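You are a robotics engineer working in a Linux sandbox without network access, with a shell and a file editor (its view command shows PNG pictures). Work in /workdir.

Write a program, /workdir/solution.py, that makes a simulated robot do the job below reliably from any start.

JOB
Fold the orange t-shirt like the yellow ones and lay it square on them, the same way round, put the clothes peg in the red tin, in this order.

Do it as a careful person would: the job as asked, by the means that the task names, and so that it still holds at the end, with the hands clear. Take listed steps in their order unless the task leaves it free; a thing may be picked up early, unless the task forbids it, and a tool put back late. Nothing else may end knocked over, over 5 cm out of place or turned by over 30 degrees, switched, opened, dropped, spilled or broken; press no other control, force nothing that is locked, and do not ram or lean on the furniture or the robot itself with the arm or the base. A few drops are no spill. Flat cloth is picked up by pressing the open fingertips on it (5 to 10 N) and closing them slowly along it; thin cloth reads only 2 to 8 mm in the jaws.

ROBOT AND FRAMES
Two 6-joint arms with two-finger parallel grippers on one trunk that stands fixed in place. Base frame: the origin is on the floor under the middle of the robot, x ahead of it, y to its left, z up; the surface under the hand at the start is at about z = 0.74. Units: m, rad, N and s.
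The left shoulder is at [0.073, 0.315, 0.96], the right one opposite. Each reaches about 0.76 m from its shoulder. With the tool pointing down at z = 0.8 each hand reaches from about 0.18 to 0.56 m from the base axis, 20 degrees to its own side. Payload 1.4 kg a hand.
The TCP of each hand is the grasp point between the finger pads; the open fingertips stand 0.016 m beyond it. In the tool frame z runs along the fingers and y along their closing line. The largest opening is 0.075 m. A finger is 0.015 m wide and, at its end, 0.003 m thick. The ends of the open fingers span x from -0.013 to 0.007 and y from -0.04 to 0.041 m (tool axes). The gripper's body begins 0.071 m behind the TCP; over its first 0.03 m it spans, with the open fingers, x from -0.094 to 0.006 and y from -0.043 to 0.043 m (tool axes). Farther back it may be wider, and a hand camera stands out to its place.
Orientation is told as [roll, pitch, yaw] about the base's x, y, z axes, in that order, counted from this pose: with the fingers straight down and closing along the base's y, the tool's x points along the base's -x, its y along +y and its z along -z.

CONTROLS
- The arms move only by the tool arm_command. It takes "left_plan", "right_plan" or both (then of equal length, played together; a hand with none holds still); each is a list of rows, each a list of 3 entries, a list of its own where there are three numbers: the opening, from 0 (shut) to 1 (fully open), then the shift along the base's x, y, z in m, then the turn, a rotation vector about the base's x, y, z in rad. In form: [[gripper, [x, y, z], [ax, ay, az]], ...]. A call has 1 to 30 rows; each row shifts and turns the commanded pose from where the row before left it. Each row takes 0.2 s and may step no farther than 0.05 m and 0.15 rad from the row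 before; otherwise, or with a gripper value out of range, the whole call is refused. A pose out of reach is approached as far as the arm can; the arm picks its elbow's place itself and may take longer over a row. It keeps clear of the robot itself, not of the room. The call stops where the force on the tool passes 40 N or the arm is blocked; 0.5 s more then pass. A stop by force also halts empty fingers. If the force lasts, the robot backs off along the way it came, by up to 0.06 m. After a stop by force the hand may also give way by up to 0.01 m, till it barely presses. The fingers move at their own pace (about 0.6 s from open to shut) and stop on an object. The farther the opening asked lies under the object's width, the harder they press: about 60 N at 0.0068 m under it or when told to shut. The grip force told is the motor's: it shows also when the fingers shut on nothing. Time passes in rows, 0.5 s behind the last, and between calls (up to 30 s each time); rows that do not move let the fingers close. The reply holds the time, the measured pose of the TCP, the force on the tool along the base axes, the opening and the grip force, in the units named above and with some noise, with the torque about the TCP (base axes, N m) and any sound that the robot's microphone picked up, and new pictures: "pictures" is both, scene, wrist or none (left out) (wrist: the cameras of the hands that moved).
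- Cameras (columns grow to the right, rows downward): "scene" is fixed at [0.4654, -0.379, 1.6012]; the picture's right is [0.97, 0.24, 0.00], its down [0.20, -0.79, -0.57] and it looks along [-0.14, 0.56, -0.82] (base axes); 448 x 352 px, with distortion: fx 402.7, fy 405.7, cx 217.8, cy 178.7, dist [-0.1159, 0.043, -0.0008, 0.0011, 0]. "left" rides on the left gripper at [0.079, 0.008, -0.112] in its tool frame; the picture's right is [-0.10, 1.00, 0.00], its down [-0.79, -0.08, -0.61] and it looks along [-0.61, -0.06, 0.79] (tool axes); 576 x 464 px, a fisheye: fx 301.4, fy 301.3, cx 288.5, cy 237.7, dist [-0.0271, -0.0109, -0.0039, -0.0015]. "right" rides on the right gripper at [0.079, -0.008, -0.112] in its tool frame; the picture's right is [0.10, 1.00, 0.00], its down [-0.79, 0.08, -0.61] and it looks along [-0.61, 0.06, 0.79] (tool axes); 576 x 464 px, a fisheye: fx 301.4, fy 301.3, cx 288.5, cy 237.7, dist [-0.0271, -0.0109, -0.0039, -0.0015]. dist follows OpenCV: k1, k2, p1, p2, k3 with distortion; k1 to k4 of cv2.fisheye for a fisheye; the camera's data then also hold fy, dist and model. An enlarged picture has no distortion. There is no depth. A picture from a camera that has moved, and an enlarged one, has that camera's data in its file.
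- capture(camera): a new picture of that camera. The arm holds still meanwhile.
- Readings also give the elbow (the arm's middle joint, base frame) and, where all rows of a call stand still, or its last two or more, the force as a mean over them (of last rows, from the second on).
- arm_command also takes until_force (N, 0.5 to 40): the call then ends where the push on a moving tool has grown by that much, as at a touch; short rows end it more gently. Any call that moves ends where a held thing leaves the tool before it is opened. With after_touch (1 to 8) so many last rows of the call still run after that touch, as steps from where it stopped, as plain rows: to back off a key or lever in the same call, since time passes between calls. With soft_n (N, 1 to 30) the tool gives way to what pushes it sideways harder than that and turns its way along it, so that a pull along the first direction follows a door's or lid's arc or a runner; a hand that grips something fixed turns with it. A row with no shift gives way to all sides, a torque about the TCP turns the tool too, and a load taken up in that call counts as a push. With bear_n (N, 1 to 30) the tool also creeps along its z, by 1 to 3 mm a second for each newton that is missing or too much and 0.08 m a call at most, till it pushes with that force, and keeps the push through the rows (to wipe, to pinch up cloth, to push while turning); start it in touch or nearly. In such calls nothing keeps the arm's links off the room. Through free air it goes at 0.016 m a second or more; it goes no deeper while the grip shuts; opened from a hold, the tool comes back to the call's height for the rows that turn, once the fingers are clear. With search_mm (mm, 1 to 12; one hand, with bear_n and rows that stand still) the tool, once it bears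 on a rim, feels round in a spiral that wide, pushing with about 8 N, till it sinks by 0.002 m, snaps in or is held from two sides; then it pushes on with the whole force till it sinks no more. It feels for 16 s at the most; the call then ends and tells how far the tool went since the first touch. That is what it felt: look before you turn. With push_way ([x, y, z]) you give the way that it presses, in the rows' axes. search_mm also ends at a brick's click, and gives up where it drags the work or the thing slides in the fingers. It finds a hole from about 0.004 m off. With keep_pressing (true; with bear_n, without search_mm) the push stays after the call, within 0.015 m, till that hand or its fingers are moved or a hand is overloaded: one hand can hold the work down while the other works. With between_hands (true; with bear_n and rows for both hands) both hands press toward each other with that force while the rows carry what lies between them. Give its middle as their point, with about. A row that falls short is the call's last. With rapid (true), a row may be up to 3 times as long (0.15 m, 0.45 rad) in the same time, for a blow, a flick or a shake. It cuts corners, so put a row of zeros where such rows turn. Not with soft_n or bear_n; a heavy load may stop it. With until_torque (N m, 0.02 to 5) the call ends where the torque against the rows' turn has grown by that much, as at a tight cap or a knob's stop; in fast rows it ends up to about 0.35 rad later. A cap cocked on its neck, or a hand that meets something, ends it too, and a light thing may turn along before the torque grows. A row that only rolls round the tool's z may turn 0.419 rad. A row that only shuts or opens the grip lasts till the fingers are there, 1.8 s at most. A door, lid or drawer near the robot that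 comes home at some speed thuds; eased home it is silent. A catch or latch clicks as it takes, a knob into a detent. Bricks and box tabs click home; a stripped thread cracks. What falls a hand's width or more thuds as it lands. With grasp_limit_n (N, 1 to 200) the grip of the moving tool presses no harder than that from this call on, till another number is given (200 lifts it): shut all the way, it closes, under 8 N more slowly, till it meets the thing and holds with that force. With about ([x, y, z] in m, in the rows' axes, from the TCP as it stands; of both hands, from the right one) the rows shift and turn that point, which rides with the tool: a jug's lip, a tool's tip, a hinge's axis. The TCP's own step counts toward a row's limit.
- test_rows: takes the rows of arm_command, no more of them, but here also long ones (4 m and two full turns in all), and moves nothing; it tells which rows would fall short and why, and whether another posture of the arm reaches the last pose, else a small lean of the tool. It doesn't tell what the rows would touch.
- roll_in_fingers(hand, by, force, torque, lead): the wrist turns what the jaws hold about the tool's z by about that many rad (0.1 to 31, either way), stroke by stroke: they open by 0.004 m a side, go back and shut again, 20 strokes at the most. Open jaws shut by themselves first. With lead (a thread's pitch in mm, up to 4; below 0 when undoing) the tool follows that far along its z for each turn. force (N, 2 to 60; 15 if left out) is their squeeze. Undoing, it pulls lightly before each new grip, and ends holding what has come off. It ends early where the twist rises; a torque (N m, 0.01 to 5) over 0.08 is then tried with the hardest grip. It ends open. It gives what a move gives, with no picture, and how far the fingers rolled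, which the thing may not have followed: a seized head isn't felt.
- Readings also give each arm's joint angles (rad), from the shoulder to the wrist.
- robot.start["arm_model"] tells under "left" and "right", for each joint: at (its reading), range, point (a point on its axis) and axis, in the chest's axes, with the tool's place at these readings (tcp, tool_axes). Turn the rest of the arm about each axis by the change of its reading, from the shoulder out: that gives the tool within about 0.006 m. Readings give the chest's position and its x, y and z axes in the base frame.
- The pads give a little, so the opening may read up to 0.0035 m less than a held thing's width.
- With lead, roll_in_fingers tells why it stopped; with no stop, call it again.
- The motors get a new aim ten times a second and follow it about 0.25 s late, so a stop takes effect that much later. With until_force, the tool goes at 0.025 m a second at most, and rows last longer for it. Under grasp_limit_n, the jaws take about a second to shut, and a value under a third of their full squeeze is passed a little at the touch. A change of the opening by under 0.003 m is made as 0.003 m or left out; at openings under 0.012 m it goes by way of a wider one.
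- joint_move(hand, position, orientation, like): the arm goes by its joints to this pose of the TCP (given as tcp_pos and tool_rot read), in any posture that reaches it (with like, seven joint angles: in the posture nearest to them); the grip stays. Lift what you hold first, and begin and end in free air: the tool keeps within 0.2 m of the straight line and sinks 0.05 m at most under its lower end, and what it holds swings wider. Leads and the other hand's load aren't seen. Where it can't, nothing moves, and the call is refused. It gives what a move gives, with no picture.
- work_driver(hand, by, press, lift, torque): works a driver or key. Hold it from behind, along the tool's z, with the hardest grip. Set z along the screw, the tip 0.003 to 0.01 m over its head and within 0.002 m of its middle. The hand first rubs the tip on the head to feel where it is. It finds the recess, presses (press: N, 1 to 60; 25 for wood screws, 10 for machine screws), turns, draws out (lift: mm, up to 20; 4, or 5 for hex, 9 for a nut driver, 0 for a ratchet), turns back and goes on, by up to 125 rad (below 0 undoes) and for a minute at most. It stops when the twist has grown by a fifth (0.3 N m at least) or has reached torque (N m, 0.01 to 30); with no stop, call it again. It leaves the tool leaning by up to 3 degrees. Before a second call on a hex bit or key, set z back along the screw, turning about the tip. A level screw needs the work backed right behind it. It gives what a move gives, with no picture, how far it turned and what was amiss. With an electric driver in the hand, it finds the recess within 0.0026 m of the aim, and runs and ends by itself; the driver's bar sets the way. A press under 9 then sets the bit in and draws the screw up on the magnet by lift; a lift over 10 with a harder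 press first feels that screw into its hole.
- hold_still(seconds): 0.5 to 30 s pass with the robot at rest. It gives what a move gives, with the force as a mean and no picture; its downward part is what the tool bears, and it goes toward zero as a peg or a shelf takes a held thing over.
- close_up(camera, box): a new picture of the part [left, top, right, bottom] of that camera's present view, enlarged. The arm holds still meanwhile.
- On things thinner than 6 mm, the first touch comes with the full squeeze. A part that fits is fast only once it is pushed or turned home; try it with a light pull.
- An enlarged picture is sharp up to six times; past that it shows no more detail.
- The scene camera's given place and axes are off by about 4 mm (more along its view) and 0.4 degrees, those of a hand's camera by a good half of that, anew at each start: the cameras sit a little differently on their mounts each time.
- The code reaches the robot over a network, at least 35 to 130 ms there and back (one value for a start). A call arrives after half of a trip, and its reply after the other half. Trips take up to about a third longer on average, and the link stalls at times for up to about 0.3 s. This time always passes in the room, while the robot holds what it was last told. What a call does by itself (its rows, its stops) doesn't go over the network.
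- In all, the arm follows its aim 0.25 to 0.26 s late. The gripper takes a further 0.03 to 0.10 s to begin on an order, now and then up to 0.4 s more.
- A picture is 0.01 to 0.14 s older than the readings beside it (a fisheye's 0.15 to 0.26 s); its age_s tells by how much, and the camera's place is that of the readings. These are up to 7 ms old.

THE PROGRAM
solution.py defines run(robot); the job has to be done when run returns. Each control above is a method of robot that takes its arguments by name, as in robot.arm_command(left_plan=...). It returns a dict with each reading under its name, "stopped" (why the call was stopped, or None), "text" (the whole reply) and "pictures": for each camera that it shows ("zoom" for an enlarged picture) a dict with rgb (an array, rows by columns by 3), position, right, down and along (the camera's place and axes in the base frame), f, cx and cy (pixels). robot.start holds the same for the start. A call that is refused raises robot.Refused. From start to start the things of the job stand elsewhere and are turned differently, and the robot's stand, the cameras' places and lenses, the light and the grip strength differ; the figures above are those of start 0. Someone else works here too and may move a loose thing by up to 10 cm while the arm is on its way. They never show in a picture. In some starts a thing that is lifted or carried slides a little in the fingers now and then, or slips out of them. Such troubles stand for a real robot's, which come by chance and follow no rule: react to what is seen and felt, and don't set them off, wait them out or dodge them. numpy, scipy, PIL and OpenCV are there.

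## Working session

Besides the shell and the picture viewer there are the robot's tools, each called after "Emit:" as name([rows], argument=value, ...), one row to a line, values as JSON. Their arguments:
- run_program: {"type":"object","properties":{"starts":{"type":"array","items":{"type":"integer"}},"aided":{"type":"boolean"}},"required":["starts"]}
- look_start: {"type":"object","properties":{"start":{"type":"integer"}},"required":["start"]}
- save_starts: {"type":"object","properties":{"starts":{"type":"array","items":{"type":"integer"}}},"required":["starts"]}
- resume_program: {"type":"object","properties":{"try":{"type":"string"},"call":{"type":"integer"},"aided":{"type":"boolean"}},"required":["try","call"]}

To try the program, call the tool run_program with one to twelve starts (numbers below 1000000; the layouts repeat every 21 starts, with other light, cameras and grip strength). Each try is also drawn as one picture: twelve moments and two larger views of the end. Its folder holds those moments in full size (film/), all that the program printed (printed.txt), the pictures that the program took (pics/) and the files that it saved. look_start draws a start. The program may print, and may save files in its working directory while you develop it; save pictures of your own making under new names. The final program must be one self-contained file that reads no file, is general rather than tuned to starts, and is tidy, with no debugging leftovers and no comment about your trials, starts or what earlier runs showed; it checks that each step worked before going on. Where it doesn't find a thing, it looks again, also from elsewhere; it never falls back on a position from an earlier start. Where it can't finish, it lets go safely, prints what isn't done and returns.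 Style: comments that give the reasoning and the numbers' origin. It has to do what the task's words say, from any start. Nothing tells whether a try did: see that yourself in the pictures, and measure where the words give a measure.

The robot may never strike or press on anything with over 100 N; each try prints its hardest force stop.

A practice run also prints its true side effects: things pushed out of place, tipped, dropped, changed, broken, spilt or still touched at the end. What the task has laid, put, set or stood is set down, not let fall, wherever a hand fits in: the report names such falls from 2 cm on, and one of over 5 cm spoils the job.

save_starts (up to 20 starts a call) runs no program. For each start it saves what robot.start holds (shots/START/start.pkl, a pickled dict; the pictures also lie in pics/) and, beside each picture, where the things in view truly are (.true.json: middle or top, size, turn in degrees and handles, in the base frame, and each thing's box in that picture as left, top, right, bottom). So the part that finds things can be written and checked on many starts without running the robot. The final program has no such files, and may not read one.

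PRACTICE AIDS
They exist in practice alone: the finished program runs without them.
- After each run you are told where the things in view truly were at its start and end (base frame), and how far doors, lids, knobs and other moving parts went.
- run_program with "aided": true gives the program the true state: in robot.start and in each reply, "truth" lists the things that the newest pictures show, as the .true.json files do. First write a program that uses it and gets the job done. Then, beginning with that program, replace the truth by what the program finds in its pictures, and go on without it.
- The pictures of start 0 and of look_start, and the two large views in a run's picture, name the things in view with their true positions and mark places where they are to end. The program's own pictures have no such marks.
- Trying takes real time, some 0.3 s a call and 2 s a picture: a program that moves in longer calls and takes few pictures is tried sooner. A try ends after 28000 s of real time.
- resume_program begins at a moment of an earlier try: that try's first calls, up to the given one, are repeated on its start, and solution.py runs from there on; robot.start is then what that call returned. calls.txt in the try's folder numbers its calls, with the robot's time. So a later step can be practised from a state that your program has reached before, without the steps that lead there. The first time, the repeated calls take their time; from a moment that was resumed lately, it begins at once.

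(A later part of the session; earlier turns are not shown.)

```bash
cd /workdir/dev; wc -l c5.py dbg.py v1.py v3.py v4.py s4.py s5.py e16.py mk1.py; cat c5.py
```

```text
  139 c5.py
    6 dbg.py
   19 v1.py
   43 v3.py
   32 v4.py
   85 s4.py
  104 s5.py
   12 e16.py
    8 mk1.py
  448 total
import numpy as np, cv2
from scipy.spatial.transform import Rotation as Rot
SIDES=('left','right'); UP=np.array([0,0,1.]); TABLE=0.74; D=np.radians
DOWN=np.diag([-1.,1.,-1.]); TIP=np.array([-0.003,0,0.014])
BASE={'left':np.array([0.06,0.3,0.96]),'right':np.array([0.06,-0.3,0.96])}
def rot(v): return Rot.from_rotvec(v).as_matrix()
def rvec(R): return Rot.from_matrix(R).as_rotvec()
def tool(yaw=0.,pitch=0.,roll=0.): return rot([0,0,yaw])@rot([0,-pitch,0])@rot([roll,0,0])@DOWN
def unit(a): return np.array([np.cos(a),np.sin(a),0.])
def slerp(A,B,t): return rot(t*rvec(B@A.T))@A
def bearing(d): return np.arctan2(d[1],d[0])
def flat(d): return np.hypot(d[0],d[1])
def joints(h,tip,R):
    w=tip-R@(TIP+[0.044,0,0.1663])-BASE[h]; z=R[...,2]; x=R[...,0]
    az=np.arctan2(w[...,1],w[...,0]); c,s=np.cos(az),np.sin(az)
    zr=z[...,0]*c+z[...,1]*s; pitch=np.arctan2(z[...,2],zr); q5=np.arcsin(np.clip(z[...,1]*c-z[...,0]*s,-1,1))
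    r=np.hypot(w[...,0],w[...,1])-0.02-0.074*np.cos(pitch); up=w[...,2]-0.074*np.sin(pitch); d=np.hypot(r,up)
    q4=np.arctan2(up,r)-np.arccos(np.clip((d*d+0.2522**2-0.264**2)/(2*d*0.2522),-1,1))-0.24-pitch
    a=np.stack([np.sin(pitch)*c,np.sin(pitch)*s,-np.cos(pitch)],-1)
    q6=np.arctan2((np.cross(a,x)*z).sum(-1),(a*x).sum(-1))
    return d,q4,q5,q6
def strain(h,tip,R,spare):
    d,q4,q5,q6=joints(h,tip,R)
    return np.maximum.reduce([d-0.516+spare,0.1+spare-d,0.1*(abs(q4)-1.54)+spare,0.1*(abs(q5)-1.54)+spare,0.1*(abs(q6)-2.06)+spare,0*d])
def lean(h,tip,R,spare=0.012):
    ax=np.cross(tip-BASE[h],UP); Rs=rot(np.arange(0,1.6,0.01)[:,None]*ax/np.linalg.norm(ax))@R
    e=strain(h,tip,Rs,spare); i=np.argmin(e+0.004*np.arange(len(e))*0.01)
    return Rs[i],e[i]-spare
def project(p,X):
    d=np.asarray(X,float)-p['position']
    x,y,z=d@p['right'],d@p['down'],d@p['along']
    fy=p.get('fy',p['f'])
    if p.get('model')=='fisheye':
        r=np.hypot(x,y); t=np.arctan2(r,z); k=p['dist']
        td=t*(1+k[0]*t**2+k[1]*t**4+k[2]*t**6+k[3]*t**8); s=td/np.maximum(r,1e-9)
        u,v=x*s,y*s; ok=t<1.15
    else:
        ok=z>0.01; z=np.where(ok,z,1); u,v=x/z,y/z
        if 'dist' in p and p.get('model')=='radial':
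            k1,k2,p1,p2,k3=p['dist']; r2=u*u+v*v; ok=ok&(r2<1.2); g=1+k1*r2+k2*r2**2+k3*r2**3
            u,v=u*g+2*p1*u*v+p2*(r2+2*u*u), v*g+p1*(r2+2*v*v)+2*p2*u*v
    return np.stack([np.where(ok,p['f']*u+p['cx'],-1e4),np.where(ok,fy*v+p['cy'],-1e4)],-1)
WRIST=np.array([0.044,0,0.1663]); UPPER,FORE,LINK=0.264,0.2522,0.074
def ik(h,p,R):
    w=p-R@WRIST-BASE[h]; az=bearing(w); r=unit(az); z=R[:,2]; x=R[:,0]
    pitch=np.arctan2(z[2],z@r); out=flat(w)-0.02-LINK*np.cos(pitch); up=w[2]-LINK*np.sin(pitch); d=min(np.hypot(out,up),UPPER+FORE-1e-6)
    el=np.arctan2(up,out)+np.arccos((d*d+UPPER**2-FORE**2)/(2*d*UPPER)); fo=np.arctan2(up,out)-np.arccos((d*d+FORE**2-UPPER**2)/(2*d*FORE))
    a=np.sin(pitch)*r-np.cos(pitch)*UP
    return np.array([az,el,fo-el,(pitch-fo+np.pi)%(2*np.pi)-np.pi,np.arcsin(np.clip(z@np.cross(UP,r),-1,1)),np.arctan2(np.cross(a,x)@z,a@x)])
def fk(h,q):
    r=unit(q[0]); el,fo,pitch=np.cumsum(q[1:4]); ray=lambda t:np.cos(t)*r+np.sin(t)*UP
    z=np.cos(q[4])*ray(pitch)+np.sin(q[4])*np.cross(UP,r); a=ray(pitch-np.pi/2); x=np.cos(q[5])*a+np.sin(q[5])*np.cross(z,a)
    R=np.stack([x,np.cross(z,x),z],1)
    return BASE[h]+0.02*r+UPPER*ray(el)+FORE*ray(fo)+LINK*ray(pitch)+R@WRIST,R

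def band(q): return np.array([0.006,0.016+0.016*np.cos(q[1]),0.017,0.0255,0.023,0.023])
SAG=np.array([0,0.004,0.004,0,0,0])
def order(h,q,slip): return fk(h,q+SAG+band(q)*slip)
PRESS=dict(push_way=[0,0,-1])
class Bot:
    def __init__(s,robot):
        s.r=robot; s.last=robot.start; s.cam=robot.start['pictures'].get('scene') or robot.capture(camera='scene')['pictures']['scene']
        s.grip={h:min(1.,s.last[h+'_width']/0.075) if s.last[h+'_width']>0.012 else 0. for h in SIDES}
        s.slip={h:np.zeros(6) for h in SIDES}; s.aim={h:order(h,s.q(h),0) for h in SIDES}; s.sure={h:False for h in SIDES}; s.err={h:np.zeros(6) for h in SIDES}
    def pos(s,h): return np.array(s.last[h+'_tcp_pos'])
    def R(s,h): return Rot.from_euler('xyz',s.last[h+'_tool_rot']).as_matrix()@DOWN
    def tip(s,h): return s.pos(h)+s.R(h)@TIP
    def pose(s,h): return s.tip(h)+s.err[h][:3],rot(s.err[h][3:])@s.R(h)
    def read(s,h,pose): return np.array(pose[0],float)-s.err[h][:3],rot(-s.err[h][3:])@pose[1]
    def q(s,h): return ik(h,s.pos(h),s.R(h))
    def say(s,tag,hs,want=None):
        L=s.last; mm=lambda x:(x*1000).round().astype(int).tolist()
        for h in hs:
            e='' if want is None else f"e={mm(s.tip(h)-want[h][0])} {np.degrees(rvec(s.R(h)@want[h][1].T)).round().astype(int).tolist()}"
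            print(f"{L['time']:5.1f} {tag} {h[0]} {mm(s.tip(h))} r={np.degrees(L[h+'_tool_rot']).round().astype(int).tolist()} Fz={L[h+'_wrist_force'][2]} w={L[h+'_width']*1000:.1f}",e,L['stopped'] or '',*[f'!! {k[-20:]}: {v}' for k,v in L.items() if k.startswith(h+' ') and 'joints allow' not in k or 'sound' in k])
    def send(s,rows,slip=None,**kw):
        before={h:s.q(h) for h in rows}
        s.last=s.r.arm_command(**{h+'_plan':r for h,r in rows.items()},**kw)
        ok=not s.last['stopped'] and not any('out of reach' in k for k in s.last)
        for h in rows:
            s.grip[h]=rows[h][-1][0]; p,R=s.aim[h]; q=s.q(h)
            for _,d,t in rows[h]: p,R=p+d,rot(t)@R
            if 'bear_n' in kw:
                s.slip[h]=np.clip((ik(h,s.pos(h)-0.02*UP,s.R(h))-q)/0.006,-1,1); p,R=order(h,q,s.slip[h]); s.aim[h]=(p-0.005*UP,R); s.sure[h]=False
            elif not ok: s.slip[h]=np.zeros(6); s.aim[h]=(s.pos(h),s.R(h)); s.sure[h]=False
            elif slip:
                s.slip[h]=slip[h]; p2,R2=order(h,q,slip[h]); k=0.6 if s.sure[h] else 1.; s.aim[h]=(p+k*(p2-p),slerp(R,R2,k)); s.sure[h]=True
            else: s.aim[h]=(p,R)
        return ok
    def plan(s,way,speed,turn,spare):
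        hs=list(way); cur={h:(s.tip(h),s.R(h)) for h in hs}; q={h:s.q(h) for h in hs}; slip=dict(s.slip); aim=dict(s.aim); rows={h:[] for h in hs}; slips=[]
        for i in range(len(way[hs[0]])):
            end={h:(np.array(way[h][i][0],float),lean(h,np.array(way[h][i][0],float),way[h][i][1],spare)[0]) for h in hs}
            n=int(max(1,np.ceil(max(max(np.linalg.norm(end[h][0]-cur[h][0])/speed,np.linalg.norm(rvec(end[h][1]@cur[h][1].T))/turn) for h in hs)/0.2)))
            for j in range(1,n+1):
                d={}
                for h in hs:
                    t=cur[h][0]+(end[h][0]-cur[h][0])*j/n
                    R,e=lean(h,t,slerp(cur[h][1],end[h][1],j/n),spare)
                    if e>0: print('  unreachable',h,t.round(3),round(e,3))
                    q2=ik(h,t-R@TIP,R); slip[h]=np.clip(slip[h]+(q2-q[h])/0.006,-1,1); q[h]=q2
                    p,R=order(h,q2,slip[h]); d[h]=(p-aim[h][0],rvec(R@aim[h][1].T)); aim[h]=(p,R)
                m=int(np.ceil(max(max(np.linalg.norm(a)/0.049,np.linalg.norm(b)/0.148) for a,b in d.values())+1e-9))
                for h in hs: rows[h]+=[[s.grip[h],(d[h][0]/m).tolist(),(d[h][1]/m).tolist()]]*m
                slips+=[dict(slip)]*m
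            cur=end
        return rows,slips,end
    def move(s,tag='',speed=0.2,turn=0.65,tol=None,spare=0.014,kw={},**way):
        way={h:[s.read(h,p) for p in (w if isinstance(w,list) else [w])] for h,w in way.items()}
        rows,slips,end=s.plan(way,speed,turn,spare); ok=True
        for i in range(0,len(slips),30):
            ok=s.send({h:rows[h][i:i+30] for h in way},slips[i:i+30][-1] if i+30>=len(slips) else None,**kw)
            if not ok: break
        s.say(tag,way,end)
        for _ in range(2):
            if s.last['stopped']: break
            off={h:[end[h]] for h in way if not ok or tol and (np.linalg.norm(s.tip(h)-end[h][0])>tol or np.linalg.norm(rvec(s.R(h)@end[h][1].T))>6*tol)}
            if not off: break
            if not ok: spare+=0.01
            rows,slips,_=s.plan(off,min(speed,0.1),turn,spare)
            ok=s.send({h:r[:30] for h,r in rows.items()},slips[:30][-1],**kw); s.say(tag+'+',off,end)
        return ok
    def jaws(s,seq,creep=0.,**kw):
        n=max(len(v) for v in seq.values())
        ok=s.send({h:[[float(g),[0,0,creep],[0,0,0]] for g in list(v)+[v[-1]]*(n-len(v))] for h,v in seq.items()},**kw); s.say('jaws',seq); return ok
    def touch(s,hs,n):
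        for _ in range(3):
            z={h:s.tip(h)[2] for h in hs}
            s.jaws({h:[s.grip[h]]*4 for h in hs},bear_n=n,**PRESS)
            hs=[h for h in hs if s.last[h+'_wrist_force'][2]<0.55*n]
            if not hs: break
    def zoom(s,pts):
        p=s.cam; uv=project(p,np.array(pts,float)); H,W=p['rgb'].shape[:2]
        a=np.clip(uv.min(0),0,[W-20,H-20]); b=np.clip(uv.max(0),a+20,[W,H])
        return s.r.close_up(camera='scene',box=[int(a[0]),int(a[1]),int(b[0]),int(b[1])])['pictures']['zoom']
    def near(s,c,d=0.1): return s.zoom([np.array(c)+d*np.array([i,j,k]) for i in(-1,1) for j in(-1,1) for k in(-.2,.2)])
    def wrist(s,h): return s.r.capture(camera=h)['pictures'][h]
def frame(t):
    c=np.array(t['own_corners']); o=(c[0]+c[1])/2; u=np.array(t['neck'])-o; u[2]=0; u/=np.linalg.norm(u); return o,u,np.cross(UP,u),np.arctan2(u[1],u[0])
```

```bash
cd /workdir/dev; cat dbg.py v1.py v3.py v4.py
```

```text
import builtins
def print(*a,**k):
    with open('log.txt','a') as f: builtins.print(*a,file=f)
def things(robot,name): return [t for t in robot.capture(camera='scene')['truth'] if t['name'].startswith(name)]
NECKS= [[0.661, -0.06], [0.698, -0.138], [0.635, -0.036], [0.613, -0.184], [0.692, -0.062], [0.645, -0.166], [0.653, -0.164], [0.663, -0.164], [0.661, -0.129], [0.631, -0.162], [0.632, -0.186], [0.688, -0.077], [0.626, -0.223], [0.764, -0.159], [0.64, -0.099], [0.63, -0.126], [0.654, -0.041], [0.704, -0.151], [0.619, -0.1], [0.702, -0.043], [0.639, -0.024]]
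def layout(robot): return int(np.argmin(np.linalg.norm(np.array(NECKS)-[t for t in robot.start['truth'] if t['name'].startswith('orange')][0]['neck'][:2],axis=1)))
from scipy import ndimage as ndi
def sample(pic,X,img=None):
    uv=project(pic,X).astype(np.float32); img=pic['rgb'] if img is None else img; H,W=img.shape[:2]
    seen=(uv[...,0]>=0)&(uv[...,0]<=W-1)&(uv[...,1]>=0)&(uv[...,1]<=H-1)
    return cv2.remap(img,uv[...,0],uv[...,1],cv2.INTER_LINEAR),seen
def patch(o,a,us,vs,res=0.002):
    U,V=np.meshgrid(np.arange(*us,res),np.arange(*vs,res),indexing='ij')
    return o+U[...,None]*unit(a)+V[...,None]*unit(a+np.pi/2),U,V
def grey(pic):
    c,seen=sample(pic,patch(np.array([0,0,TABLE]),0,(0.22,0.78),(-0.45,0.43),0.01)[0]); c=c[seen].astype(float)
    c=c[(c.max(1)-c.min(1)<0.33*c.max(1))&(c.max(1)>50)]
    return np.median(c,0)
def hsv(c,g):
    h=cv2.cvtColor((c/g).astype(np.float32),cv2.COLOR_RGB2HSV); return (h[...,0]+60)%360-60,h[...,1],h[...,2]
def orange(c,g):
    h,s,v=hsv(c,g); return (h>14)&(h<35.5)&(s>0.42)&(v>0.6)
def biggest(m):
    l,n=ndi.label(ndi.binary_opening(m))
    return ndi.binary_fill_holes(l==1+np.argmax(np.bincount(l.ravel())[1:])) if n else m&False
HALF=[(0,0),(0,0.167),(0.266,0.167),(0.248,0.203),(0.343,0.260),(0.412,0.147),(0.453,0.054),(0.439,0)]
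SHIRT=np.array(HALF+[(u,-v) for u,v in HALF[-2:0:-1]])
class Frame:
    def __init__(s,o,a): s.o=np.array([o[0],o[1],TABLE]); s.a=a; s.u=unit(a); s.v=unit(a+np.pi/2)
    def at(s,u,v,z=0.): return s.o+u*s.u+v*s.v+z*UP
    def of(s,P): return np.array([(P-s.o)@s.u,(P-s.o)@s.v])
    def __repr__(s): return f'F({s.o[0]:.3f},{s.o[1]:.3f},{np.degrees(s.a):.1f})'
def evidence(pic,X,G,colour=orange):
    c,seen=sample(pic,X); h,s,v=hsv(c,G)
    m=colour(c,G); return seen*(m.astype(np.float32)-(~m&(v>0.5)&((s<0.3)|(colour!=orange))))
def match(pic,G,shape,F,centre,radius,shift,turns=(0.,),res=0.002,z=0.003,pull=0.,colour=orange):
    n,m=int(radius/res),int(shift/res); big=np.zeros((2*(n+m)+1,)*2,np.float32)
    cv2.fillPoly(big,[(((shape-centre)/res+n+m)[:,::-1]*16).round().astype(np.int32)],1,shift=4)
    C=F.at(*centre,z); k=np.arange(-m,m+1)*res; best=None; span=(-n*res,(n+0.5)*res)
    for t in turns:
        X,U,V=patch(C,F.a+t,span,span,res); E=(evidence(pic,X,G,colour)*(np.hypot(U,V)<radius)).astype(np.float32)
        S=cv2.matchTemplate(big,E,cv2.TM_CCORR)*res**2-pull*(k[:,None]**2+k**2+(radius*t)**2)
        i,j=np.unravel_index(S.argmax(),S.shape)
        if best is None or S[i,j]>best[0]:
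            inside=big[i:i+2*n+1,j:j+2*n+1]>0
            best=(S[i,j],Frame(Frame(C,F.a+t).at(-k[i]-centre[0],-k[j]-centre[1]),F.a+t),(E[inside]>0).sum()*res**2,((E[inside]<0).sum()+(E[~inside]>0).sum())*res**2)
    return best[1:]
def find_shirt(pic,G):
    F=match(pic,G,SHIRT,Frame([0.25,-0.14],0),(0.22,0),0.45,0.2,np.arange(-0.7,0.71,0.05),0.006)[0]
    return match(pic,G,SHIRT,F,(0.22,0),0.33,0.02,np.arange(-0.05,0.051,0.01))
def cloth(pic,G,F,us,vs,z):
    X,U,V=patch(F.at(0,0,z),F.a,us,vs); c,seen=sample(pic,X); return biggest(orange(c,G)&seen),seen,U,V
def border(m,seen,A,B,span,sign):
    "line B=c0+c1*A along the mask's low (sign -1) or high side; A runs along axis 0"
    pts=[]
    for i in np.flatnonzero((A[:,0]>span[0])&(A[:,0]<span[1])&m.any(1)):
        j=np.flatnonzero(m[i])[0 if sign<0 else -1]
        if 1<j<m.shape[1]-2 and seen[i,j+2*sign]: pts.append((A[i,0],B[i,j]+sign*0.001))
    if len(pts)<10: return None
    a,b=np.array(pts).T; w=np.ones(len(a))
    for _ in range(6): c=np.polyfit(a,b,1,w=w); e=b-np.polyval(c,a); w=1/np.sqrt(1+(e/0.003)**2)
    return np.poly1d(c)
def outline(pic,G,F,r=0.2,z=0.012):
    m,seen,U,V=cloth(pic,G,F,(-r,r),(-r,r),z); P=np.stack([U[m],V[m]],1); ts=np.arange(-0.5,0.5,0.01)
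    def ext(t): q=P@np.array([[np.cos(t),-np.sin(t)],[np.sin(t),np.cos(t)]]); return np.percentile(q,[1,99],axis=0)
    t=ts[np.argmin([np.prod(np.diff(ext(t),axis=0)) for t in ts])]; e=ext(t); size=(e[1]-e[0])/0.98
    F=Frame(Frame(F.o,F.a+t).at(*e.mean(0)),F.a+t); print('outline',F,size.round(3).tolist(),'fill',round(m.sum()*4e-6/np.prod(size),3))
    return F,size
from scipy.optimize import least_squares
def yellow(c,g):
    h,s,v=hsv(c,g); m=(h>37)&(h<75)&(s>0.16)&(v>0.9); top=np.percentile(v[biggest(m)],70) if biggest(m).sum()>50 else 9
    return ndi.binary_opening(m&(v>0.8*top),iterations=2)
def mirror(half): return np.array(half+[(u,-v) for u,v in half[-2:0:-1]])
PILE=mirror([(-0.108,0),(-0.108,0.075),(-0.096,0.087),(0.085,0.087),(0.097,0.075),(0.108,0.054),(0.098,0.03),(0.098,0)])
def rays(p,uv):
    d=(uv-[p['cx'],p['cy']])/[p['f'],p.get('fy',p['f'])]; td=np.hypot(*d.T); t=td
    for _ in range(8): t=td/(1+sum(k*t**(2*i+2) for i,k in enumerate(p['dist'])))
    return np.c_[d*(np.sin(t)/td)[:,None],np.cos(t)]@np.array([p['right'],p['down'],p['along']])
def rim(pic,G,colour):
    c=cv2.GaussianBlur(pic['rgb'],(0,0),0.8); h,s,v=hsv(c,G); m=biggest(colour(c,G)); other=~ndi.binary_dilation(m,iterations=3)&(s<0.35)&((v<0.55)|(v>1.6))|(c.max(2)<8)
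    r,k=np.nonzero(m&~ndi.binary_erosion(m,border_value=1)&~ndi.binary_dilation(other,iterations=7))
    return np.c_[k,r].astype(float)
def edge_distance(P,poly):
    a=poly; e=np.roll(poly,-1,0)-a; d=P[:,None]-a; t=np.clip((d*e).sum(2)/(e*e).sum(1),0,1)
    return np.linalg.norm(d-t[...,None]*e,axis=2).min(1)
def register(pic,G,colour,F,poly,z,tip):
    d=rays(pic,rim(pic,G,colour)[::2]); d=d[d[:,2]<-0.25]; c=pic['position']-tip
    if len(d)<40: return np.zeros(6),9,len(d)
    def miss(x):
        R=rot(x[3:]); o=tip+x[:3]+R@c; e=d@R.T; t=(TABLE+z-o[2])/np.minimum(e[:,2],-0.05); return edge_distance(F.of(o+t[:,None]*e).T,poly)*np.sqrt(abs(e[:,2]))/t/0.005
    def res(x,k): return np.r_[np.sqrt(k*k*np.log1p((miss(x)/k)**2)*30/len(d)),x/[0.01,0.01,0.005,0.05,0.05,0.05]]
    x=np.zeros(6)
    for k in (15,5,1.5): x=least_squares(res,x,args=(k,),x_scale=[0.01]*3+[0.05]*3,max_nfev=30).x
    return x,np.median(miss(x)),len(d)
def contour(m,U,V):
    c=max(cv2.findContours(m.astype(np.uint8),cv2.RETR_EXTERNAL,cv2.CHAIN_APPROX_NONE)[0],key=len); j,i=cv2.approxPolyDP(c,0.8,True)[:,0].T
    return np.c_[U[i,j],V[i,j]]
def find_pile(pic,G,T=None):
    if T is None: T=match(pic,G,PILE,Frame([0.32,0.3],0),(0,0),0.3,0.16,np.arange(-0.6,0.61,0.1),0.006,z=0.04,colour=yellow)[0]
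    return match(pic,G,PILE,T,(0,0),0.17,0.02,np.arange(-0.1,0.101,0.01),z=0.04,colour=yellow)
```

```bash
cd /workdir/dev; cat s5.py e16.py; cat mk.sh mk2.sh mk1.py
```

```text
def stand(h,P,yaw,spare=0.018,least=0.):
    az=bearing(P-BASE[h]); best=None
    for k in np.arange(0,1.01,0.1):
        y=yaw+k*((az-yaw+np.pi)%(2*np.pi)-np.pi)
        for p in np.arange(least,1.3,0.03):
            if max(strain(h,P+z*UP,tool(y,p),spare) for z in (0,0.04))<=0:
                c=p+0.7*abs(y-yaw)
                if best is None or c<best[0]: best=(c,tool(y,p))
                break
    return best[1] if best else tool(az,1.2)
def both(b,tag,ls,**k): return b.move(tag,left=[l[0] for l in ls],right=[l[1] for l in ls],**k)
PARK={'left':(np.array([0.3,0.36,0.95]),tool(0)),'right':(np.array([0.22,-0.52,0.93]),tool(-0.9))}
def park(b,hs=SIDES,d=0*UP):
    b.move('park',speed=0.22,**{h:[(b.tip(h)+0.04*UP+d,b.R(h)),(np.r_[(b.tip(h)+d)[:2],0.88],b.R(h)),PARK[h]] for h in hs})
KP=np.array([80,80,80,10,10,10.])
def jac(h,q,at=0*TIP):
    p,R=fk(h,q); J=[]
    for i in range(6):
        p2,R2=fk(h,q+1e-5*np.eye(6)[i]); J.append(np.r_[p2+R2@at-p-R@at,rvec(R2@R.T)]/1e-5)
    return np.array(J).T
def press(b,tg,n,grips=None):
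    "tg: hand -> (tip,R) of the contact"
    rows={}; slip={}
    for h,(P,R) in tg.items():
        q=ik(h,P-R@TIP,R); tau=jac(h,q,TIP).T@[0,0,-n,0,0,0]; s1=np.clip(b.slip[h]+(q-b.q(h))/0.006,-1,1)
        slip[h]=np.clip(s1+tau/KP/0.01,-1,1); aim=b.aim[h]; rows[h]=[]
        for k in (0,0,0.25,0.5,0.75,1):
            p,R2=order(h,q+k*tau/KP,s1+k*(slip[h]-s1)); f=0.5 if not rows[h] else 1
            d,t=f*(p-aim[0]),f*rvec(R2@aim[1].T); rows[h].append([b.grip[h],d.tolist(),t.tolist()]); aim=(aim[0]+d,rot(t)@aim[1])
    b.send(rows); b.slip.update(slip); b.say('press',tg,tg)

class Stuck(Exception): pass
def pinch(b,op,least,thick=0.,n=4.5,tries=3,**tg):
    todo=list(tg)
    for h in tg: b.grip[h]=op
    for k in range(tries):
        b.move('above',speed=0.15,**{h:[(tg[h][0]+(0.04+thick)*UP,tg[h][1])]*2+[(tg[h][0]+(0.02+thick)*UP,tg[h][1])] for h in todo})
        press(b,{h:(tg[h][0]+(0.004+thick/2)*UP,tg[h][1]) for h in todo},n+k)
        if not b.jaws({h:list(np.arange(op-0.05,0.15,-0.05))+[0,0,0] for h in todo},creep=-0.0001):
            b.jaws({h:[0,0,0] for h in todo})
        b.move('up',speed=0.1,**{h:(tg[h][0]+0.02*UP,tg[h][1]) for h in todo})
        todo=[h for h in todo if b.last[h+'_width']<least]
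        if not todo or k==tries-1: break
        print('MISS',todo); b.jaws({h:[op] for h in todo})
    if min(b.last[h+'_width'] for h in tg)<0.001: raise Stuck('pinch')
def opA(b,F,V):
    B=BASE['right']; ph,ps=(0.03,V['v0']),(0.4,V['v0']); Ph,Ps=F.at(*ph),F.at(*ps); a=F.a; d=0
    while flat(Ps-d*F.u-B)>0.62 and (Ph-d*F.u)[0]>0.23: d+=0.005
    b.grip={h:0.5 for h in SIDES}; out=np.interp(Ph[0],[0.2,0.3],[-0.6,-0.15])
    b.move('clear',speed=0.24,left=[(np.array([0.3,0.25,0.95]),tool(0)),(Ph+0.06*UP,tool(a,out))],right=[(np.array([0.38,-0.2,0.93]),tool(0,0.3)),(np.array([0.52,-0.28,0.87]),tool(0,0.6))])
    pinch(b,0.5,0.002,left=(Ph,tool(a,out)))
    b.move('pull',speed=0.1,left=(Ph-d*F.u+0.02*UP,tool(a-0.3,min(out,-0.4),-0.5)))
    if d: F=match(b.near(F.at(0.3-d,0.05),0.22),b.G['scene'],SHIRT,Frame(F.o-d*F.u,a),np.array((0.36,0.05)),0.22,0.05,np.arange(-0.2,0.21,0.02))[0]; print('pulled',round(d,3),F)
    Ps=F.at(*ps); Rr=stand('right',Ps,(bearing(Ps-B)+F.a)/2,least=0.4); pinch(b,0.5,0.002,right=(Ps,Rr))
    P0=b.tip('left'); d=b.tip('right')-P0; a0=bearing(d); L=np.linalg.norm(d); print('L0',L.round(3)); M0=P0+d/2; M0[2]=TABLE; L=max(L,0.365)+0.01
    S=Frame([0.30,0.085],D(-18)); al=S.a
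    def line(M,ang,dz=0.,out=0.,roll=0.):
        e=unit(ang)*np.sqrt(L*L-dz*dz)/2+dz/2*UP
        return (M-e,tool(ang,out,roll)),(M+e,tool(ang+0.25,0.55))
    M1=S.at(L/2-0.02,0.02); hr=V['hr']
    both(b,'lift',[line(M0+0.08*UP+[0,0.01,0],a0-0.05,0,min(out,-0.4),-0.4)]+[line(M0+(M1-M0)*k+(0.1+0.25*k)*UP,a0+(al-a0)*k,0.05*k,-0.4*(1-k),-0.4*(1-k)) for k in (0.25,0.5,0.75,1)],speed=0.15)
    def at(v,z,dz=0.,roll=0.): return line(S.at(L/2,v,z),al,dz,0,roll)
    both(b,'lay',[at(-0.04,0.31,0.03),at(-0.125,0.235,0.01,-0.3),at(-0.2,hr+0.005,0,-0.45),at(-0.17,hr,0,-0.35),at(-0.08,0.09,0,-0.1),at(-0.02,0.03),at(0,0.018)],speed=0.1)
    b.jaws({h:[0.35] for h in SIDES}); park(b,d=0.015*S.v)
    return Frame(S.at(-0.03,-0.08),al)
def measure(b,F):
    pic=b.zoom([F.at(i,j) for i in(-0.04,0.5) for j in(-0.15,0.15)]); m,seen,U,W=cloth(pic,b.G['scene'],F,(-0.06,0.52),(-0.2,0.2),0.006)
    near=border(m,seen,U,W,(0.03,0.4),-1); far=border(m,seen,U,W,(0.03,0.4),1); hem=border(m.T,seen.T,W.T,U.T,(near(0)+0.02,far(0)-0.02),-1)
    print('STRIP right',near([0,0.42]).round(3),'left',far([0,0.42]).round(3),'width',(far-near)([0,0.42]).round(3),'hem',hem([-0.09,0.09]).round(3),'end',U[m].max().round(3))
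    mid=(near+far)/2; return Frame(F.at(hem(mid(0)),mid(0)),F.a+np.arctan(mid[1])),(far-near)(0.22)
def hand(h,Q,u,v,z,tilt,roll=0.,twist=0.):
    sg=1 if h=='left' else -1; P=Q.at(u,sg*v,z)
    tw,ro,ti=[D(x).ravel() for x in np.meshgrid(np.arange(-10,71,2.),np.arange(-20,31,2.5),np.arange(0,1 if sg>0 else 31,2.))]
    R=rot((D(roll)+ro)[:,None]*Q.v)@rot((Q.a+D(twist)-sg*(np.pi/2-tw))[:,None]*UP)@rot((D(tilt)+ti)[:,None]*[0,-1,0])@DOWN
    i=np.argmin(tw**2+0.4*ro**2+0.6*ti**2+1e3*strain(h,P,R,0.016))
    return P,R[i]
def pair(Q,u,v,z,tl,tr,roll=0.,rr=None): return hand('left',Q,u,v,z,tl,roll),hand('right',Q,u,v,z,tr,roll if rr is None else rr)
def opB(b,F,w,V):
    pv=max(0.054,w/2-0.036); uf=0.222; op=V['op']; b.grip={h:op for h in SIDES}; hl=V['hl']; hv=pv+V['pull']
    both(b,'go',[pair(F,uf,0.12,0.12,38,40),pair(F,uf,pv,0.06,38,40)],speed=0.22)
    l,r=pair(F,uf,pv,0,38,40); pinch(b,op,0.005,thick=0.005,tries=1,left=l,right=r)
    T=Frame((0.42,-0.03),D(-6)); h0=0.24-op*0.03; ro=V['roll']
    both(b,'lift',[pair(F,uf+0.02,hv,0.08,(38+hl)/2,(40+hl)/2),pair(T,0.12,hv,h0+0.01,hl,hl,ro/3)],speed=0.1); b.near(T.at(0.12,0,0.11),0.17)
    end=-0.1145+op*0.025
    both(b,'lay',[pair(T,0.08,hv,h0-0.03,hl,hl,ro/2),pair(T,0.0,hv,0.1,hl,hl,ro/2),pair(T,end+0.02,hv,0.04,42,42,ro),pair(T,end,hv,0.018,38,38,ro)],speed=0.08)
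    b.jaws({h:[0.3,0.35] for h in SIDES})
    both(b,'off',[pair(T,end-0.025,hv+0.01,0.035,38,38,ro*0.8),pair(T,end-0.02,hv+0.03,0.1,38,38,ro/2)],speed=0.1)
    b.move('away',speed=0.22,right=[(np.array([0.3,-0.25,0.92]),tool(0.5)),PARK['right']],left=[(np.array([0.3,0.2,0.93]),tool(-0.8)),PARK['left']])
    pic=b.near(T.at(0,0,0.0),0.17); Q,sz=outline(pic,b.G['scene'],T,z=0.01); print('PACKET',T.of(Q.o).round(3),round(np.degrees(Q.a-T.a)),sz.round(3))
    return Q,sz
def opC(b,Q,sz,T,V):
    pv=0.06; tail=V['tail']; uf=sz[0]/2-tail; op=V['op2']; b.grip={h:op for h in SIDES}; top=0.042; hv=pv+0.003
    both(b,'go',[pair(Q,uf,0.12,0.12,32,42),pair(Q,uf,pv,0.06,32,42)],speed=0.22)
    l,r=pair(Q,uf,pv,0,32,42); pinch(b,op,0.005,thick=0.01,tries=1,left=l,right=r)
    L=sz[0]-tail-(op*0.075-0.014)/2+0.007; H=top+L+0.035
    both(b,'lift',[pair(Q,uf-0.02,hv,0.08,32,42),pair(Q,uf-0.06,hv,H,32,42)],speed=0.1); b.near(Q.at(uf-0.06,0,0.15),0.17)
    u0=-sz[0]/2+0.012; u1=u0+L+V['drag']
    both(b,'carry',[pair(T,-0.03,hv,H,32,50,10),pair(T,u0,hv,H,32,50,20)],speed=0.15); b.near(T.at(-0.06,0,0.14),0.17)
    both(b,'lay',[pair(T,u0,hv,top+L,32,50,20),pair(T,u0+0.03,hv,top+L-0.02,32,50,15),pair(T,u0+0.09,hv,top+0.095,22,52,5),pair(T,u1-0.02,hv,top+0.05,10,56),pair(T,u1,hv,top+V['zr'],3,58)],speed=0.08); b.near(T.at(0,0,0.05),0.17)
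    b.send({h:[[g,(0.005*T.u*V['spread']).tolist(),[0,0,0]] for g in np.linspace(0.3,0.8,4)] for h in SIDES})
    u1+=0.02*V['spread']
    both(b,'off',[pair(T,u1,hv,top+0.07,3,58),pair(T,u1,hv+0.02,top+0.15,10,58)],speed=0.1)
    b.move('away',speed=0.22,right=[(np.array([0.3,-0.2,0.95]),tool(0.5)),PARK['right']],left=[(np.array([0.3,0.3,0.99]),tool(-1.2)),(np.array([0.27,0.02,0.99]),tool(-1.2))])
    pic=b.near(T.at(0,0,0.045),0.17); Q,sz=outline(pic,b.G['scene'],T,z=0.01+top); print('FINAL',T.of(Q.o).round(3),round(np.degrees(Q.a-T.a)),sz.round(3))
def run(robot):
    b=Bot(robot); lay=layout(robot); k=[1,3,4,6,8,11,13,17,19,7,9,2].index(lay) if lay in [1,3,4,6,8,11,13,17,19,7,9,2] else lay; b.G={c:grey(p) for c,p in robot.start['pictures'].items()}
    V=dict(v0=0.09,hr=0.165,op=[0.8,1.][k%2],hl=[42,55,68][k%3],pull=0.004,roll=[-25,-40][k//6%2],op2=[1.,0.8][k//2%2],tail=[0.053,0.045][k//3%2],drag=0.005,zr=[0.012,0.025][k%2],spread=[1,0][k%2]); print(V)
    t=max([t for t in robot.start['truth'] if t['name'].startswith('folded')],key=lambda t:t['centre'][2]); T=Frame(t['centre'],D(t['yaw']+90))
    try:
        F=opA(b,find_shirt(b.cam,b.G['scene'])[0],V); F,w=measure(b,F)
        print('corners',[F.of(np.array(p)).round(3).tolist() for t in things(robot,'orange') for p in t['own_corners']+[t['neck']]])
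        Q,sz=opB(b,F,w,V)
        print('corners',[Q.of(np.array(p)).round(3).tolist() for t in things(robot,'orange') for p in t['own_corners']+[t['neck']]],[t['top_z'] for t in things(robot,'orange')])
        opC(b,Q,sz,T,V)
        print('corners',[T.of(np.array(p)).round(3).tolist() for t in things(robot,'orange') for p in t['own_corners']+[t['neck']]],[t['top_z'] for t in things(robot,'orange')])
    except Stuck as e: print('STUCK',e)
#!/bin/bash
cd /workdir/dev; cat "$@" > ../solution.py; date
#!/bin/bash
python3 mock.py $1 mk1.py 2>&1 | awk '/TIGHT/{t=$0; getline; if ($0 ~ /TIGHT/) getline; print t, $2; next} /start|unre|Error|time|Trace|line/{print}' | sed 's/  */ /g' | grep -v ": 1[0-9]} "
_b=border
def border(m,seen,A,B,span,sign): return np.poly1d([0,0.]) if span[0]<0 or A[0,0]<-0.1 else np.poly1d([0,-0.09]) if sign<0 else np.poly1d([0,0.167 if span[1]<0.3 else 0.09])
def match(pic,G,shape,F,*a,_m=match,**k): return _m(pic,G,shape,F,*a,**k) if a[0][0]==0.22 else (F,0,0)
def outline(pic,G,F,r=0,z=0): return F,np.array([0.225,0.185])
def cloth(pic,G,F,us,vs,z):
    X,U,V=patch(F.at(0,0,z),F.a,us,vs); return (U<0.27)&(abs(V)<0.09),U<9,U,V
def measure(b,F): return F,0.18
def things(r,n): return []
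```

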